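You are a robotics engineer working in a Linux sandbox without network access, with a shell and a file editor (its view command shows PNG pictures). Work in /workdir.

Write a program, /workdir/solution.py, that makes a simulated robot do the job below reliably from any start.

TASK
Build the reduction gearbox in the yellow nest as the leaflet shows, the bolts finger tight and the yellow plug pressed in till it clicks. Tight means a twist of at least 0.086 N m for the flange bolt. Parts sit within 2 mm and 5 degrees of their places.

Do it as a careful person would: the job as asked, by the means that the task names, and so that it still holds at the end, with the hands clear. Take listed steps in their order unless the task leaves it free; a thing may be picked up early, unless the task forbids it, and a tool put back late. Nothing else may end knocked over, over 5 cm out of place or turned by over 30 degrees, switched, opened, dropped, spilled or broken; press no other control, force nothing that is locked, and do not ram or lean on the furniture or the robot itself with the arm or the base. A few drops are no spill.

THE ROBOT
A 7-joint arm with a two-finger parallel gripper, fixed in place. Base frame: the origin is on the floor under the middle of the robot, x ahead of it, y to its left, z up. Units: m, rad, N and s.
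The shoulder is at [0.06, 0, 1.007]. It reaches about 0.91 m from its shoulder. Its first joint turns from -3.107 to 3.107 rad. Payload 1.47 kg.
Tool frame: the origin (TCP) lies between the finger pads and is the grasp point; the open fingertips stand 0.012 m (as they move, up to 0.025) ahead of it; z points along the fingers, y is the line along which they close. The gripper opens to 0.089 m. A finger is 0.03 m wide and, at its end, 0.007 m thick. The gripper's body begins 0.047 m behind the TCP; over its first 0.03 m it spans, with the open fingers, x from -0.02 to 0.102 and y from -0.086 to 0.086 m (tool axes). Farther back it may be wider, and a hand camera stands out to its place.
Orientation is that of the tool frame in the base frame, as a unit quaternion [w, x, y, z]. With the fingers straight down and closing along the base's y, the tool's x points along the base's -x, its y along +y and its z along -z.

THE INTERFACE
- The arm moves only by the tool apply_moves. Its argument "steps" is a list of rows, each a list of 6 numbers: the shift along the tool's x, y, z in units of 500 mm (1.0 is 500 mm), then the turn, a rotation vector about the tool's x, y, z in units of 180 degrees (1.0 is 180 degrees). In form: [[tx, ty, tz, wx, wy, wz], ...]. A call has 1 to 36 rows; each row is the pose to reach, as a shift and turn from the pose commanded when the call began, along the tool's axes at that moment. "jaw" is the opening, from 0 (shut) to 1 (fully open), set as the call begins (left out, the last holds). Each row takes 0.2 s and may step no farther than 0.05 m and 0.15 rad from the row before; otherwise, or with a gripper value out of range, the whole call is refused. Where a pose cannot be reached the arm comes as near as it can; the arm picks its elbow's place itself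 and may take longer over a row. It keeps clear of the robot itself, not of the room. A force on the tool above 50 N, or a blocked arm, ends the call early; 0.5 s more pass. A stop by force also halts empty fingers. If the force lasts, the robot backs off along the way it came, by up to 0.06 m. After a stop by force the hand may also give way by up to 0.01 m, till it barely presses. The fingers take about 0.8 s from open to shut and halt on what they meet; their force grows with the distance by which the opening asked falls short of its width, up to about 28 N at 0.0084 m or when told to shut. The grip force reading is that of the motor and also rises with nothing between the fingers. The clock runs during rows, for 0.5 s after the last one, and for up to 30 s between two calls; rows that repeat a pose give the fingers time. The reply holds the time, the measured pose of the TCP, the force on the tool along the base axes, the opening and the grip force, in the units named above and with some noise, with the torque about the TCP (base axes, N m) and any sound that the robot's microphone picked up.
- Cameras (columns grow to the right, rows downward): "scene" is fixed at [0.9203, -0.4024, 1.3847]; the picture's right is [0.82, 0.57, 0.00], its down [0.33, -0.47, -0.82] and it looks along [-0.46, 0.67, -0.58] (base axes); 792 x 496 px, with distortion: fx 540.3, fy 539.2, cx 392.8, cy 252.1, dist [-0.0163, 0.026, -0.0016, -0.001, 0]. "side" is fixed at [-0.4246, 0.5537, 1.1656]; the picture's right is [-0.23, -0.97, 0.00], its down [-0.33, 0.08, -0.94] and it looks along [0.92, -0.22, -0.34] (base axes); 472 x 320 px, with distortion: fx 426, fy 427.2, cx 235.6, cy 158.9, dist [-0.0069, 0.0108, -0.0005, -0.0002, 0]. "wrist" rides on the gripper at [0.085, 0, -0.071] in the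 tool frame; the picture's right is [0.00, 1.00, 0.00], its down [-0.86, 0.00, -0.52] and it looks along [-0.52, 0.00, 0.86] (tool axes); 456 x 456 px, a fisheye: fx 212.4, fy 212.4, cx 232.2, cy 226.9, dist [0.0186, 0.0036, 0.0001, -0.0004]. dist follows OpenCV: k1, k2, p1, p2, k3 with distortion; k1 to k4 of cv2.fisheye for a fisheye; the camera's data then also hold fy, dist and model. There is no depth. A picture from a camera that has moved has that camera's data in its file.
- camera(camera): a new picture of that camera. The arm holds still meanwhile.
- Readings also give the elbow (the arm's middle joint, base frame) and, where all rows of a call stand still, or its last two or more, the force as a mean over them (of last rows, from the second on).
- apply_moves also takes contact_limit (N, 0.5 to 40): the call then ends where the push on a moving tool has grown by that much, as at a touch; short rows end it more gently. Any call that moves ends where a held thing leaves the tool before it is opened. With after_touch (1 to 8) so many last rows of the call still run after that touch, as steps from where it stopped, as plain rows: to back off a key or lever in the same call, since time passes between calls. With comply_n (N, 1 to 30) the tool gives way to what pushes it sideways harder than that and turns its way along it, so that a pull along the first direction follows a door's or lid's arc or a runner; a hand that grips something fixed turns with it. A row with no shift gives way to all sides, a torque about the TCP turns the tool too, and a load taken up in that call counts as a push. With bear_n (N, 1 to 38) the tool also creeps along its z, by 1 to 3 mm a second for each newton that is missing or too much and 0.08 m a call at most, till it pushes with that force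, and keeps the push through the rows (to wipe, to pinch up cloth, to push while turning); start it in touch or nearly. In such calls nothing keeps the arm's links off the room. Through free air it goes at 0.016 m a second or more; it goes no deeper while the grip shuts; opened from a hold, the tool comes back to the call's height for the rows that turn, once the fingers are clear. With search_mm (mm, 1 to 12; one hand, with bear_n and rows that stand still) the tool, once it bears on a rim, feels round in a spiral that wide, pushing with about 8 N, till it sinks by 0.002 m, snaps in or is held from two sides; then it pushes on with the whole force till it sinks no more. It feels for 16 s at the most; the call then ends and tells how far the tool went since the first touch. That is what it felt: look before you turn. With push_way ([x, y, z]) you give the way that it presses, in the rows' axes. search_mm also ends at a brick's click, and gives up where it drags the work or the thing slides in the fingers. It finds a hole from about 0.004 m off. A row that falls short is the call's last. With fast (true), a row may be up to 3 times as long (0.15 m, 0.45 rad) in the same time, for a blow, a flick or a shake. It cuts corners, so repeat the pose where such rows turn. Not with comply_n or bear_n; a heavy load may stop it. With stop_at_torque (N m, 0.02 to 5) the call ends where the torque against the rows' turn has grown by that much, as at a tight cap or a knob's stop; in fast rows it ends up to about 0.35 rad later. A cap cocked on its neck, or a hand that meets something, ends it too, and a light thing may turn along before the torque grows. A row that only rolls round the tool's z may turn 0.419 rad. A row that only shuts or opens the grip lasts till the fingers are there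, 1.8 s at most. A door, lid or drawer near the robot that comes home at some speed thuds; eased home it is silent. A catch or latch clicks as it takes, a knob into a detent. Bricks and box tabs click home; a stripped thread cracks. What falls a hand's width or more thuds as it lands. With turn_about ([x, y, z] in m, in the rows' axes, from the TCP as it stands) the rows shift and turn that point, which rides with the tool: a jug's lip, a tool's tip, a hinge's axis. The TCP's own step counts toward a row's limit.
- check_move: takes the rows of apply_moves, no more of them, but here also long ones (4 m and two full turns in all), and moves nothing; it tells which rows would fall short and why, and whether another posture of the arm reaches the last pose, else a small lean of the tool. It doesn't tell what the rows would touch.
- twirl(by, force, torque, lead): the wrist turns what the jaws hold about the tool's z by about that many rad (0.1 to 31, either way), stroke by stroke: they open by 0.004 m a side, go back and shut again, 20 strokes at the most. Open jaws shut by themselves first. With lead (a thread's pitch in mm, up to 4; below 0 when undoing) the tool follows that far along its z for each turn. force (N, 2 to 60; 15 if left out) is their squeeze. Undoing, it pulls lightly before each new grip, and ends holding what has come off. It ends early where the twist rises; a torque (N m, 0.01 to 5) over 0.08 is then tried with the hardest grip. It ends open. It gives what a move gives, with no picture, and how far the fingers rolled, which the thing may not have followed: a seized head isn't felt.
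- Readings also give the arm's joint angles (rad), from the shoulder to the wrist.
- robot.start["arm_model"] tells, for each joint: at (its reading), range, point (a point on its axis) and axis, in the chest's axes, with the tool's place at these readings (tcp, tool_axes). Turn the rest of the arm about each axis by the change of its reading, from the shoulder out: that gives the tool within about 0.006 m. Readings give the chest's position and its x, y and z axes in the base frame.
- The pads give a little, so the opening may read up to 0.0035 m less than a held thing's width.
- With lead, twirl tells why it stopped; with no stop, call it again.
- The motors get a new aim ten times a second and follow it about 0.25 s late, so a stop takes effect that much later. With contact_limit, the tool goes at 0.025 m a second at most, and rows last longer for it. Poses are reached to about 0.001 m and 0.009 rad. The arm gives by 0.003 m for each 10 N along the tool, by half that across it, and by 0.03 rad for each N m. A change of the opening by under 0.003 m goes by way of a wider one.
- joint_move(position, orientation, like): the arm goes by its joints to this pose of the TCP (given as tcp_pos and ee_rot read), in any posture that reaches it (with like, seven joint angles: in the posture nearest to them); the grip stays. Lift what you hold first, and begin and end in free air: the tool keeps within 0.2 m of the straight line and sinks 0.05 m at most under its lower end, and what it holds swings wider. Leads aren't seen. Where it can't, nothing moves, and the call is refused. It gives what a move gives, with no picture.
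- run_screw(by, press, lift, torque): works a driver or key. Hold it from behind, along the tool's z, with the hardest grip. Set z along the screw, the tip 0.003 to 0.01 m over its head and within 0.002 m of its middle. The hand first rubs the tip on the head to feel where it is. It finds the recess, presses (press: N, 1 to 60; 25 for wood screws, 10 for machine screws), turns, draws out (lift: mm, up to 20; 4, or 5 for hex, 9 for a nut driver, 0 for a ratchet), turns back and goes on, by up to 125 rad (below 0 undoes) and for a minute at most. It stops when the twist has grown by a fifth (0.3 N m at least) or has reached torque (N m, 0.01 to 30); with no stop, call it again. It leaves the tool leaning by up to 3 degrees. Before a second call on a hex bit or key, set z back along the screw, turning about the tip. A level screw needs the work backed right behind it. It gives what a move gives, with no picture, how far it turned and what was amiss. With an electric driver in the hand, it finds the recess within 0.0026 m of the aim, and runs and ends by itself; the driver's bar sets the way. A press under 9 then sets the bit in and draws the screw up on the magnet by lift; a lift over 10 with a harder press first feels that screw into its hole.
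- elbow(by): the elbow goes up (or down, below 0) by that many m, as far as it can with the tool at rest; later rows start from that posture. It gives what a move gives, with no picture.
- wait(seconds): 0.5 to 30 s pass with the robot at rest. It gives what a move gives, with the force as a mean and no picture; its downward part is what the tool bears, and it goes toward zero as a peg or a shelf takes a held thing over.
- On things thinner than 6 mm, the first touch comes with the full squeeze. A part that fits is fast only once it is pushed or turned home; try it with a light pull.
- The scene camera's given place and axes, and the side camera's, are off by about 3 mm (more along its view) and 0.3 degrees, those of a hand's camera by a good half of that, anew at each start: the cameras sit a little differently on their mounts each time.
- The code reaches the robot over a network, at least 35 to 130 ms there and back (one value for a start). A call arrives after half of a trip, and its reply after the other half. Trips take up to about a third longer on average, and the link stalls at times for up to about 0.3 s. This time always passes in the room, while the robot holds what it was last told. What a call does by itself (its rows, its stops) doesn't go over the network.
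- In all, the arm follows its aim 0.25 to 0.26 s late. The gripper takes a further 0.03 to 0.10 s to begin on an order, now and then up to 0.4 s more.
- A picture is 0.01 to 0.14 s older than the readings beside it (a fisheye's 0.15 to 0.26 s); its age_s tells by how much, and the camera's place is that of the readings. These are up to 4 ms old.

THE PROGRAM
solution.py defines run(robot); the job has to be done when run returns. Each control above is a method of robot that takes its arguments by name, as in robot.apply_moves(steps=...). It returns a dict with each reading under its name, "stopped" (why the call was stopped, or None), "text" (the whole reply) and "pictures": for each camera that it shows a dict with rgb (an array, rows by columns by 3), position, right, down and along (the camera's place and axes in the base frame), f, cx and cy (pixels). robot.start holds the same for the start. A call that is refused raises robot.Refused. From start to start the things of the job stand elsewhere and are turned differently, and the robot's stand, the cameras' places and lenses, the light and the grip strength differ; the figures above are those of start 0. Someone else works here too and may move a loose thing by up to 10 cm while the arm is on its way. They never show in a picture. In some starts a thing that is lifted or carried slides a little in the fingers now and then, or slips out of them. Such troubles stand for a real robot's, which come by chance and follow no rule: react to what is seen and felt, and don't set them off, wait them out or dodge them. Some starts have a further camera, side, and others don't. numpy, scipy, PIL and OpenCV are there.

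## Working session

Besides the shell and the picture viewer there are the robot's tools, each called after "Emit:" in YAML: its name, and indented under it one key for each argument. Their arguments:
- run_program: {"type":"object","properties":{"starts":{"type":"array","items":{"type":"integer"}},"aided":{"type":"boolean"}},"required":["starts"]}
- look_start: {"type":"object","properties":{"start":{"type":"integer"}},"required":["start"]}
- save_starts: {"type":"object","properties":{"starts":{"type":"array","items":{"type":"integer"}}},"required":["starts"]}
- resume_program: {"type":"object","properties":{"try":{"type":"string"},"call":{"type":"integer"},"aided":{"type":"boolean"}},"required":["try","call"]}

Start 0 reads:
clock: 0.0
tcp_pos: [0.1433, 0.3339, 1.0148]
ee_rot: [0.0, 0.0, 1.0, 0.0]
wrist_force: [0.0, 0.0, 0.1]
ft_torque: [0.02, 0.02, -0.01]
width: 0.089
gripper_force: 0.0
joint angles: [1.337, -0.456, -0.009, 2.339, -0.005, 1.258, -1.812]
elbow: [0.0431, -0.0776, 1.2952]
chest position: [0.0001, -0.0, 1.007]
chest axes: [[1.0, -0.0002, 0.0], [0.0002, 1.0, 0.0], [0.0, 0.0, 1.0]]
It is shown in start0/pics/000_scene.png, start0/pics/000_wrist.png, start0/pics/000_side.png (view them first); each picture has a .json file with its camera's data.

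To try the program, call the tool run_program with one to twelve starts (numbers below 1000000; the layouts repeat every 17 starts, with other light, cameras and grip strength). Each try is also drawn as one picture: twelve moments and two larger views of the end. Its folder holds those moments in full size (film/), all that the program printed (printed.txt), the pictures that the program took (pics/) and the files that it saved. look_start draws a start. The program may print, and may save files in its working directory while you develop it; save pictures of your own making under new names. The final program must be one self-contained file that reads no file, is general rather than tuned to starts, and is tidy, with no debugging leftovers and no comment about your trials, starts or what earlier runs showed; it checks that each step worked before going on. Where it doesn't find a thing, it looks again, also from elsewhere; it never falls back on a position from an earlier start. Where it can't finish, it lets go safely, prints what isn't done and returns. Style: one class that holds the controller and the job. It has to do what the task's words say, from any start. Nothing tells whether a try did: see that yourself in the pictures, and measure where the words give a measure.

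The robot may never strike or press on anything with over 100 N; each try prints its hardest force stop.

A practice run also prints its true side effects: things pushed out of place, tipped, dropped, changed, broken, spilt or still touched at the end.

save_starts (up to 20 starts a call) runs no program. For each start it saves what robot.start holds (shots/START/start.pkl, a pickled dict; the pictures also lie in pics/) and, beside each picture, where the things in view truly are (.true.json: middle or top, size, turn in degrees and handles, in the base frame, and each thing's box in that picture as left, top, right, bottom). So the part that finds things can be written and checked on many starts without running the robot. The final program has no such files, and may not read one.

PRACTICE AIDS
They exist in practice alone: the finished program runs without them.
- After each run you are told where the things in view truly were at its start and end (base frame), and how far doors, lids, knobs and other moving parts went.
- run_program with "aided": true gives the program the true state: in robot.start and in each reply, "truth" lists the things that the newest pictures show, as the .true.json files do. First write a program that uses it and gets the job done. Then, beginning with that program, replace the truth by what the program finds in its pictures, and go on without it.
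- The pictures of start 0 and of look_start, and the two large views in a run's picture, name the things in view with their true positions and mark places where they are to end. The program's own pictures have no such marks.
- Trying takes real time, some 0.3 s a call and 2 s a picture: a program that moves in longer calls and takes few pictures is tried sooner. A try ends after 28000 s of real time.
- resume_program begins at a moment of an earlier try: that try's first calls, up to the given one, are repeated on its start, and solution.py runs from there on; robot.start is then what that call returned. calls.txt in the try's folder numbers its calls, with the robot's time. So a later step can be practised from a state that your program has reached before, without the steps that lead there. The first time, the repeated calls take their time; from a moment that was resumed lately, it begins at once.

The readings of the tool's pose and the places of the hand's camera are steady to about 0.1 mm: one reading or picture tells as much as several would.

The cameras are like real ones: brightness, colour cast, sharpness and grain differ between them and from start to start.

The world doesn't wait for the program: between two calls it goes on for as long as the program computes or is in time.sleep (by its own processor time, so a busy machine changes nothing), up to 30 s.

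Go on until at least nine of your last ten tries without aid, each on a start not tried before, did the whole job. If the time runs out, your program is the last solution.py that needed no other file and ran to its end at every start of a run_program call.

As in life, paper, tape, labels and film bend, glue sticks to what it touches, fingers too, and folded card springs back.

```bash
cd /workdir; ls -laR . | head -50; for f in start0/pics/*.json; do echo $f; cat $f; echo; done; nproc; free -g; python3 -V
```

```text
.:
total 16
drwxr-xr-x  4 agent agent 4096 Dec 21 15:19 .
drwxr-xr-x 22 root  root  4096 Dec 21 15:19 ..
drwxr-xr-x  2 agent agent 4096 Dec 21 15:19 pics
drwxr-xr-x  3 agent agent 4096 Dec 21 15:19 start0

./pics:
total 8
drwxr-xr-x 2 agent agent 4096 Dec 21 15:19 .
drwxr-xr-x 4 agent agent 4096 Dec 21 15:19 ..

./start0:
total 12
drwxr-xr-x 3 agent agent 4096 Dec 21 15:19 .
drwxr-xr-x 4 agent agent 4096 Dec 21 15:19 ..
drwxr-xr-x 2 agent agent 4096 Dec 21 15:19 pics

./start0/pics:
total 1064
drwxr-xr-x 2 agent agent   4096 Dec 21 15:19 .
drwxr-xr-x 3 agent agent   4096 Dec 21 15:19 ..
-rw-r--r-- 1 agent agent    273 Jan  1  1970 000_scene.json
-rw-r--r-- 1 agent agent 537001 Jan  1  1970 000_scene.png
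-rw-r--r-- 1 agent agent    278 Jan  1  1970 000_side.json
-rw-r--r-- 1 agent agent 243076 Jan  1  1970 000_side.png
-rw-r--r-- 1 agent agent    272 Jan  1  1970 000_wrist.json
-rw-r--r-- 1 agent agent 282231 Jan  1  1970 000_wrist.png
start0/pics/000_scene.json
{"position": [0.9203, -0.4024, 1.3847], "right": [0.8223, 0.569, 0.0], "down": [0.3285, -0.4747, -0.8166], "along": [-0.4646, 0.6715, -0.5772], "f": 540.3, "cx": 392.8, "cy": 252.1, "fy": 539.2, "dist": [-0.0163, 0.026, -0.0016, -0.001, 0], "model": "radial", "age_s": 0.1}
start0/pics/000_side.json
{"position": [-0.4246, 0.5537, 1.1656], "right": [-0.2333, -0.9724, 0.0], "down": [-0.3262, 0.0783, -0.942], "along": [0.916, -0.2198, -0.3355], "f": 426.0, "cx": 235.6, "cy": 158.9, "fy": 427.2, "dist": [-0.0069, 0.0108, -0.0005, -0.0002, 0], "model": "radial", "age_s": 0.087}
start0/pics/000_wrist.json
{"position": [0.0588, 0.3347, 1.0854], "right": [0.0002, 1.0, -0.0005], "down": [0.8562, 0.0001, 0.5167], "along": [0.5167, -0.0005, -0.8562], "f": 212.4, "cx": 232.2, "cy": 226.9, "fy": 212.4, "dist": [0.0186, 0.0036, 0.0001, -0.0004], "model": "fisheye", "age_s": 0.231}
2
               total        used        free      shared  buff/cache   available
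Mem:               3           0           3           0           0           3
Swap:              0           0           0
Python 3.13.15
```

View /workdir/start0/pics/000_scene.png

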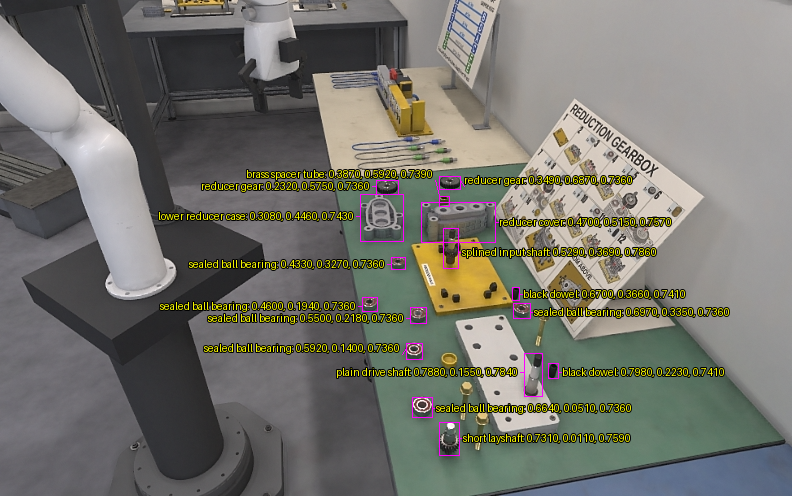

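View /workdir/start0/pics/000_wrist.png

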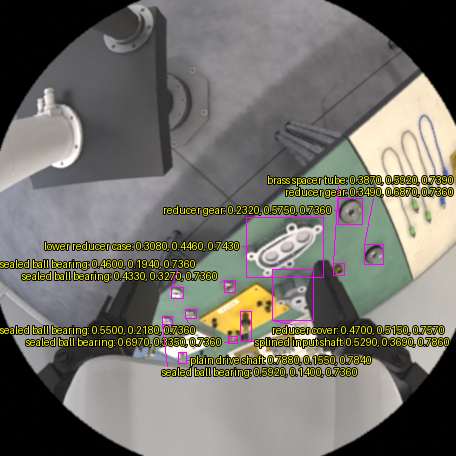

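View /workdir/start0/pics/000_side.png

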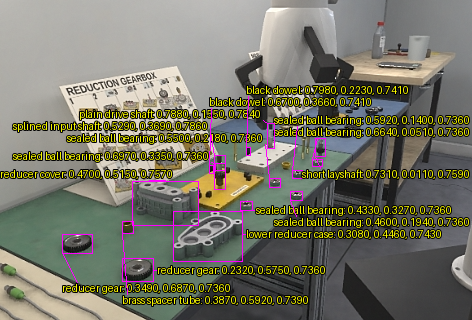

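Emit:
save_starts:
  starts: [0,1,2,3,4,5,6,7,8,9,10,11,12,13,14,15,16]

```text
shots/0: start.pkl, pics/000_scene.true.json, pics/000_wrist.true.json, pics/000_side.true.json
shots/1: start.pkl, pics/000_scene.true.json, pics/000_wrist.true.json, pics/000_side.true.json
shots/2: start.pkl, pics/000_scene.true.json, pics/000_wrist.true.json, pics/000_side.true.json
shots/3: start.pkl, pics/000_scene.true.json, pics/000_wrist.true.json, pics/000_side.true.json
shots/4: start.pkl, pics/000_scene.true.json, pics/000_wrist.true.json, pics/000_side.true.json
shots/5: start.pkl, pics/000_scene.true.json, pics/000_wrist.true.json, pics/000_side.true.json
shots/6: start.pkl, pics/000_scene.true.json, pics/000_wrist.true.json, pics/000_side.true.json
shots/7: start.pkl, pics/000_scene.true.json, pics/000_wrist.true.json, pics/000_side.true.json
shots/8: start.pkl, pics/000_scene.true.json, pics/000_wrist.true.json, pics/000_side.true.json
shots/9: start.pkl, pics/000_scene.true.json, pics/000_wrist.true.json, pics/000_side.true.json
shots/10: start.pkl, pics/000_scene.true.json, pics/000_wrist.true.json, pics/000_side.true.json
shots/11: start.pkl, pics/000_scene.true.json, pics/000_wrist.true.json, pics/000_side.true.json
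shots/12: start.pkl, pics/000_scene.true.json, pics/000_wrist.true.json, pics/000_side.true.json
shots/13: start.pkl, pics/000_scene.true.json, pics/000_wrist.true.json, pics/000_side.true.json
shots/14: start.pkl, pics/000_scene.true.json, pics/000_wrist.true.json, pics/000_side.true.json
shots/15: start.pkl, pics/000_scene.true.json, pics/000_wrist.true.json, pics/000_side.true.json
shots/16: start.pkl, pics/000_scene.true.json, pics/000_wrist.true.json, pics/000_side.true.json
```

```bash
cd /workdir; ls shots/0 shots/0/pics; cat shots/0/pics/000_scene.true.json; python3 -c "
import pickle
d=pickle.load(open('shots/0/start.pkl','rb'))
for k,v in d.items():
    if k=='pictures':
        for c,p in v.items(): print(c,{a:(b if a!='rgb' else b.shape) for a,b in p.items()})
    else: print(k,v)
"; pip list 2>/dev/null; which gcc g++ cc clang
```

```text
shots/0:
pics
start.pkl

shots/0/pics:
000_scene.json
000_scene.png
000_scene.true.json
000_side.json
000_side.png
000_side.true.json
000_wrist.json
000_wrist.png
000_wrist.true.json
{"time_s": 0.0, "things": [{"name": "lower reducer case", "centre": [0.308, 0.446, 0.743], "size": [0.159, 0.096, 0.026], "yaw": -51.0, "tilt": 0, "foot_top_z": [0.73, 0.756], "box": [360, 194, 403, 241]}, {"name": "reducer cover", "centre": [0.47, 0.515, 0.757], "size": [0.158, 0.096, 0.054], "yaw": -133.0, "tilt": 0, "foot_top_z": [0.73, 0.784], "box": [421, 202, 495, 242]}, {"name": "sealed ball bearing", "centre": [0.664, 0.051, 0.736], "size": [0.028, 0.028, 0.012], "yaw": -94.0, "tilt": 0, "foot_top_z": [0.73, 0.742], "box": [412, 397, 432, 417]}, {"name": "sealed ball bearing", "centre": [0.433, 0.327, 0.736], "size": [0.028, 0.028, 0.012], "yaw": -47.0, "tilt": 0, "foot_top_z": [0.73, 0.742], "box": [391, 257, 405, 269]}, {"name": "sealed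 ball bearing", "centre": [0.46, 0.194, 0.736], "size": [0.028, 0.028, 0.012], "yaw": 135.0, "tilt": 0, "foot_top_z": [0.73, 0.742], "box": [362, 297, 377, 311]}, {"name": "sealed ball bearing", "centre": [0.697, 0.335, 0.736], "size": [0.028, 0.028, 0.012], "yaw": -40.0, "tilt": 0, "foot_top_z": [0.73, 0.742], "box": [513, 303, 530, 318]}, {"name": "sealed ball bearing", "centre": [0.55, 0.218, 0.736], "size": [0.028, 0.028, 0.012], "yaw": -82.0, "tilt": 0, "foot_top_z": [0.73, 0.742], "box": [410, 307, 426, 323]}, {"name": "sealed ball bearing", "centre": [0.592, 0.14, 0.736], "size": [0.028, 0.028, 0.012], "yaw": -161.0, "tilt": 0, "foot_top_z": [0.73, 0.742], "box": [406, 343, 422, 359]}, {"name": "splined input shaft", "centre": [0.529, 0.369, 0.786], "size": [0.024, 0.024, 0.088], "yaw": -107.0, "tilt": 0, "foot_top_z": [0.742, 0.829], "box": [443, 228, 458, 268]}, {"name": "short layshaft", "centre": [0.731, 0.011, 0.759], "size": [0.024, 0.024, 0.057], "yaw": -51.0, "tilt": 0, "foot_top_z": [0.73, 0.787], "box": [439, 422, 459, 455]}, {"name": "plain drive shaft", "centre": [0.788, 0.155, 0.784], "size": [0.021, 0.021, 0.088], "yaw": -45.0, "tilt": 0, "foot_top_z": [0.74, 0.828], "box": [524, 353, 542, 396]}, {"name": "reducer gear", "centre": [0.232, 0.575, 0.736], "size": [0.049, 0.049, 0.012], "yaw": 27.0, "tilt": 0, "foot_top_z": [0.73, 0.742], "box": [376, 180, 398, 194]}, {"name": "reducer gear", "centre": [0.349, 0.687, 0.736], "size": [0.049, 0.049, 0.012], "yaw": -135.0, "tilt": 0, "foot_top_z": [0.73, 0.742], "box": [439, 176, 460, 189]}, {"name": "brass spacer tube", "centre": [0.387, 0.592, 0.739], "size": [0.021, 0.021, 0.018], "yaw": 121.0, "tilt": 0, "foot_top_z": [0.73, 0.748], "box": [439, 196, 449, 206]}, {"name": "black dowel", "centre": [0.67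, 0.366, 0.741], "size": [0.012, 0.012, 0.022], "yaw": -121.0, "tilt": 0, "foot_top_z": [0.73, 0.752], "box": [512, 287, 519, 300]}, {"name": "black dowel", "centre": [0.798, 0.223, 0.741], "size": [0.012, 0.012, 0.022], "yaw": -2.0, "tilt": 0, "foot_top_z": [0.73, 0.752], "box": [548, 363, 558, 378]}]}stopped None
text clock: 0.0
tcp_pos: [0.1433, 0.3339, 1.0148]
ee_rot: [0.0, 0.0, 1.0, 0.0]
wrist_force: [0.0, 0.0, 0.1]
ft_torque: [0.02, 0.02, -0.01]
width: 0.089
gripper_force: 0.0
joint angles: [1.337, -0.456, -0.009, 2.339, -0.005, 1.258, -1.812]
elbow: [0.0431, -0.0776, 1.2952]
chest position: [0.0001, -0.0, 1.007]
chest axes: [[1.0, -0.0002, 0.0], [0.0002, 1.0, 0.0], [0.0, 0.0, 1.0]]
clock 0.0
tcp_pos [0.1433, 0.3339, 1.0148]
ee_rot [0.0, 0.0, 1.0, 0.0]
wrist_force [0.0, 0.0, 0.1]
ft_torque [0.02, 0.02, -0.01]
width 0.089
gripper_force 0.0
joint angles [1.337, -0.456, -0.009, 2.339, -0.005, 1.258, -1.812]
elbow [0.0431, -0.0776, 1.2952]
chest position [0.0001, -0.0, 1.007]
chest axes [[1.0, -0.0002, 0.0], [0.0002, 1.0, 0.0], [0.0, 0.0, 1.0]]
scene {'position': array([ 0.9203, -0.4024,  1.3847]), 'right': array([0.8223, 0.569 , 0.    ]), 'down': array([ 0.3285, -0.4747, -0.8166]), 'along': array([-0.4646,  0.6715, -0.5772]), 'f': 540.3, 'cx': 392.8, 'cy': 252.1, 'fy': 539.2, 'dist': array([-0.0163,  0.026 , -0.0016, -0.001 ,  0.    ]), 'model': 'radial', 'age_s': 0.1, 'rgb': (496, 792, 3)}
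wrist {'position': array([0.0588, 0.3347, 1.0854]), 'right': array([ 2.e-04,  1.e+00, -5.e-04]), 'down': array([8.562e-01, 1.000e-04, 5.167e-01]), 'along': array([ 5.167e-01, -5.000e-04, -8.562e-01]), 'f': 212.4, 'cx': 232.2, 'cy': 226.9, 'fy': 212.4, 'dist': array([ 0.0186,  0.0036,  0.0001, -0.0004]), 'model': 'fisheye', 'age_s': 0.231, 'rgb': (456, 456, 3)}
side {'position': array([-0.4246,  0.5537,  1.1656]), 'right': array([-0.2333, -0.9724,  0.    ]), 'down': array([-0.3262,  0.0783, -0.942 ]), 'along': array([ 0.916 , -0.2198, -0.3355]), 'f': 426.0, 'cx': 235.6, 'cy': 158.9, 'fy': 427.2, 'dist': array([-0.0069,  0.0108, -0.0005, -0.0002,  0.    ]), 'model': 'radial', 'age_s': 0.087, 'rgb': (320, 472, 3)}
arm_model {'at': [1.33745, -0.45483, -0.00942, 2.33839, -0.00436, 1.25786, -1.81095], 'range': [[-3.05433, 3.05433], [-2.02458, 2.05949], [-3.05433, 3.05433], [-0.05236, 3.15905], [-3.05433, 3.05433], [-1.65806, 3.10669], [-3.05433, 3.05433]], 'point': [[0.06, 0.0, 0.0], [0.06, 0.0, 0.0], [0.0302, -0.1252, 0.2632], [0.0416, -0.0794, 0.2863], [0.1252, 0.2601, 0.2546], [0.1252, 0.2601, 0.2546], [0.1433, 0.334, 0.1576]], 'axis': [[0.0, 0.0, 1.0], [-0.9729, 0.2312, 0.0], [-0.1016, -0.4274, 0.8984], [-0.9709, 0.2394, 0.0041], [0.2265, 0.9241, -0.3078], [-0.9713, 0.2381, -0.0001], [0.0001, 0.0, -1.0]], 'slides': [False, False, False, False, False, False, False], 'tcp': [0.1433, 0.334, 0.0078], 'tool_axes': [[-1.0, 0.0002, -0.0001], [0.0002, 1.0, 0.0], [0.0001, 0.0, -1.0]]}which: no gcc in (/usr/local/sbin:/usr/local/bin:/usr/sbin:/usr/bin:/sbin:/bin)
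which: no g++ in (/usr/local/sbin:/usr/local/bin:/usr/sbin:/usr/bin:/sbin:/bin)
which: no cc in (/usr/local/sbin:/usr/local/bin:/usr/sbin:/usr/bin:/sbin:/bin)
which: no clang in (/usr/local/sbin:/usr/local/bin:/usr/sbin:/usr/bin:/sbin:/bin)
```

```bash
cd /workdir; python3 -c "
import cv2,numpy,scipy,PIL
print(cv2.__version__,numpy.__version__,scipy.__version__,PIL.__version__)
try:
    import matplotlib; print('mpl')
except Exception as e: print(e)
try:
    import torch; print('torch')
except Exception as e: print(e)
try:
    import sklearn; print('sk')
except Exception as e: print(e)
"; ls $(python3 -c "import cv2,os;print(os.path.dirname(os.path.dirname(cv2.__file__)))"); df -h /workdir; mkdir -p v; python3 -c "
import cv2
im=cv2.imread('shots/0/pics/000_scene.png')
cv2.imwrite('v/a.png',cv2.resize(im[80:480,330:730],None,fx=3,fy=3,interpolation=cv2.INTER_CUBIC))
"
```

```text
4.12.0 2.3.5 1.16.1 12.3.0
No module named 'matplotlib'
No module named 'torch'
No module named 'sklearn'
cv2
opencv_python_headless-4.12.0.88.dist-info
opencv_python_headless.libs
robot_link.py
Filesystem      Size  Used Avail Use% Mounted on
/dev/vda        252G  1.4G   80G   2% /
```

View /workdir/v/a.png

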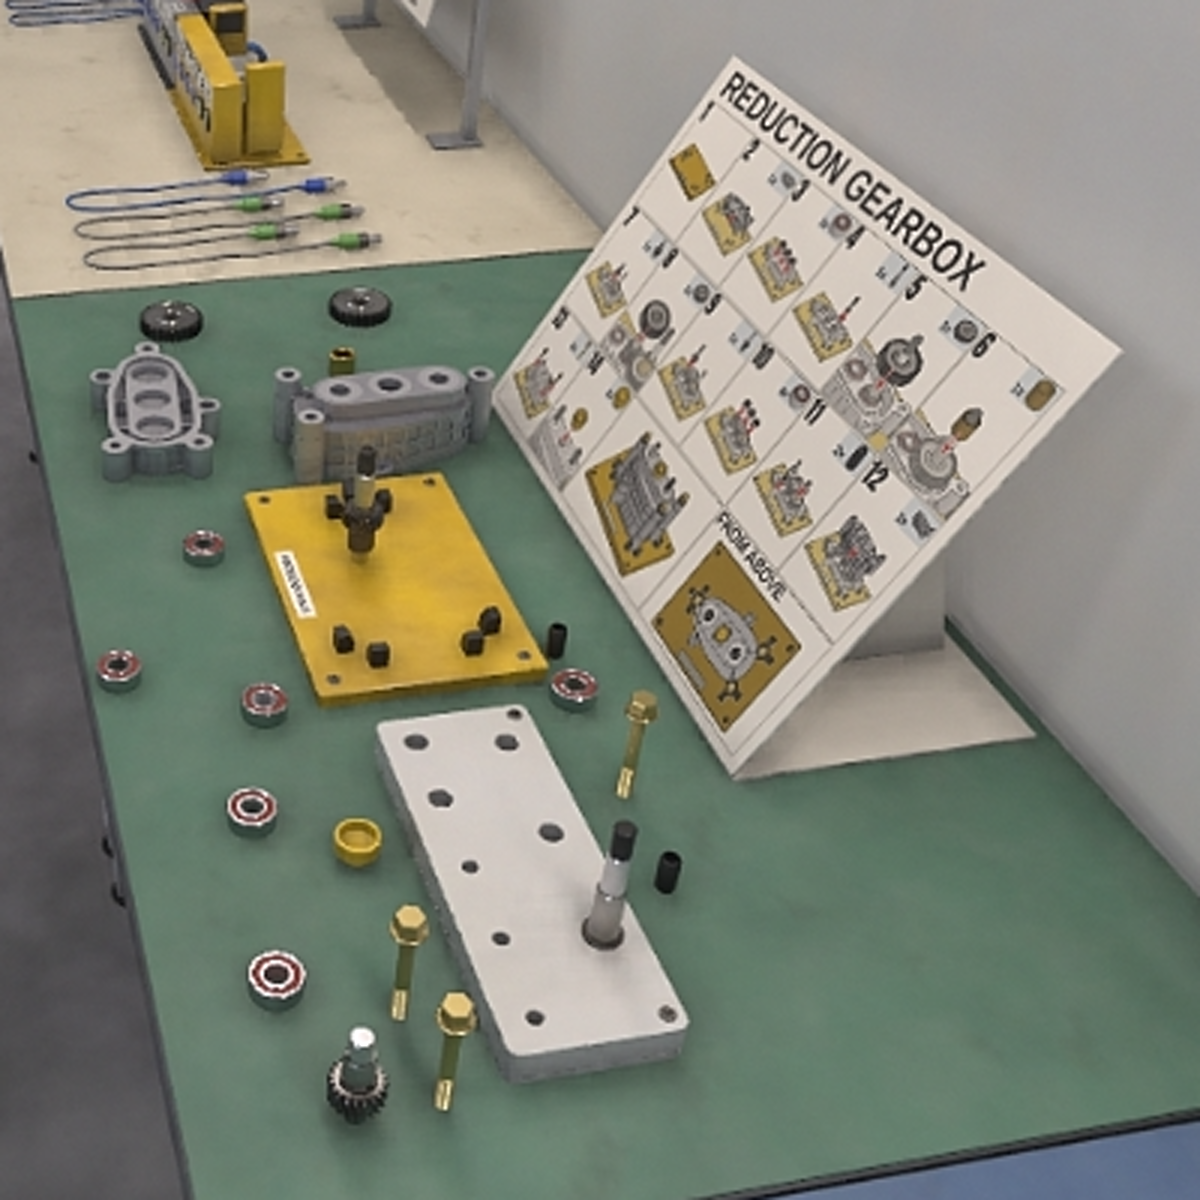

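```bash
cd /workdir; python3 -c "
import cv2,numpy as np
ims=[cv2.imread(f'shots/{i}/pics/000_scene.png') for i in range(17)]
print([i.shape for i in ims])
for k in range(0,17,4):
    g=[cv2.resize(i,(792,496)) for i in ims[k:k+4]]
    while len(g)<4: g.append(g[0]*0)
    cv2.imwrite(f'v/m{k//4}.png',np.vstack([np.hstack(g[:2]),np.hstack(g[2:])]))
"; for i in $(seq 0 16); do ls shots/$i/pics | tr '\n' ' '; echo; done
```

```text
[(496, 792, 3), (496, 792, 3), (496, 792, 3), (496, 792, 3), (496, 792, 3), (496, 792, 3), (496, 792, 3), (496, 792, 3), (496, 792, 3), (496, 792, 3), (496, 792, 3), (496, 792, 3), (496, 792, 3), (496, 792, 3), (496, 792, 3), (496, 792, 3), (496, 792, 3)]
000_scene.json 000_scene.png 000_scene.true.json 000_side.json 000_side.png 000_side.true.json 000_wrist.json 000_wrist.png 000_wrist.true.json 
000_scene.json 000_scene.png 000_scene.true.json 000_side.json 000_side.png 000_side.true.json 000_wrist.json 000_wrist.png 000_wrist.true.json 
000_scene.json 000_scene.png 000_scene.true.json 000_side.json 000_side.png 000_side.true.json 000_wrist.json 000_wrist.png 000_wrist.true.json 
000_scene.json 000_scene.png 000_scene.true.json 000_side.json 000_side.png 000_side.true.json 000_wrist.json 000_wrist.png 000_wrist.true.json 
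000_scene.json 000_scene.png 000_scene.true.json 000_side.json 000_side.png 000_side.true.json 000_wrist.json 000_wrist.png 000_wrist.true.json 
000_scene.json 000_scene.png 000_scene.true.json 000_side.json 000_side.png 000_side.true.json 000_wrist.json 000_wrist.png 000_wrist.true.json 
000_scene.json 000_scene.png 000_scene.true.json 000_side.json 000_side.png 000_side.true.json 000_wrist.json 000_wrist.png 000_wrist.true.json 
000_scene.json 000_scene.png 000_scene.true.json 000_side.json 000_side.png 000_side.true.json 000_wrist.json 000_wrist.png 000_wrist.true.json 
000_scene.json 000_scene.png 000_scene.true.json 000_side.json 000_side.png 000_side.true.json 000_wrist.json 000_wrist.png 000_wrist.true.json 
000_scene.json 000_scene.png 000_scene.true.json 000_side.json 000_side.png 000_side.true.json 000_wrist.json 000_wrist.png 000_wrist.true.json 
000_scene.json 000_scene.png 000_scene.true.json 000_side.json 000_side.png 000_side.true.json 000_wrist.json 000_wrist.png 000_wrist.true.json 
000_scene.json 000_scene.png 000_scene.true.json 000_side.json 000_side.png 000_side.true.json 000_wrist.json 000_wrist.png 000_wrist.true.json 
000_scene.json 000_scene.png 000_scene.true.json 000_side.json 000_side.png 000_side.true.json 000_wrist.json 000_wrist.png 000_wrist.true.json 
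000_scene.json 000_scene.png 000_scene.true.json 000_side.json 000_side.png 000_side.true.json 000_wrist.json 000_wrist.png 000_wrist.true.json 
000_scene.json 000_scene.png 000_scene.true.json 000_side.json 000_side.png 000_side.true.json 000_wrist.json 000_wrist.png 000_wrist.true.json 
000_scene.json 000_scene.png 000_scene.true.json 000_side.json 000_side.png 000_side.true.json 000_wrist.json 000_wrist.png 000_wrist.true.json 
000_scene.json 000_scene.png 000_scene.true.json 000_side.json 000_side.png 000_side.true.json 000_wrist.json 000_wrist.png 000_wrist.true.json 
```

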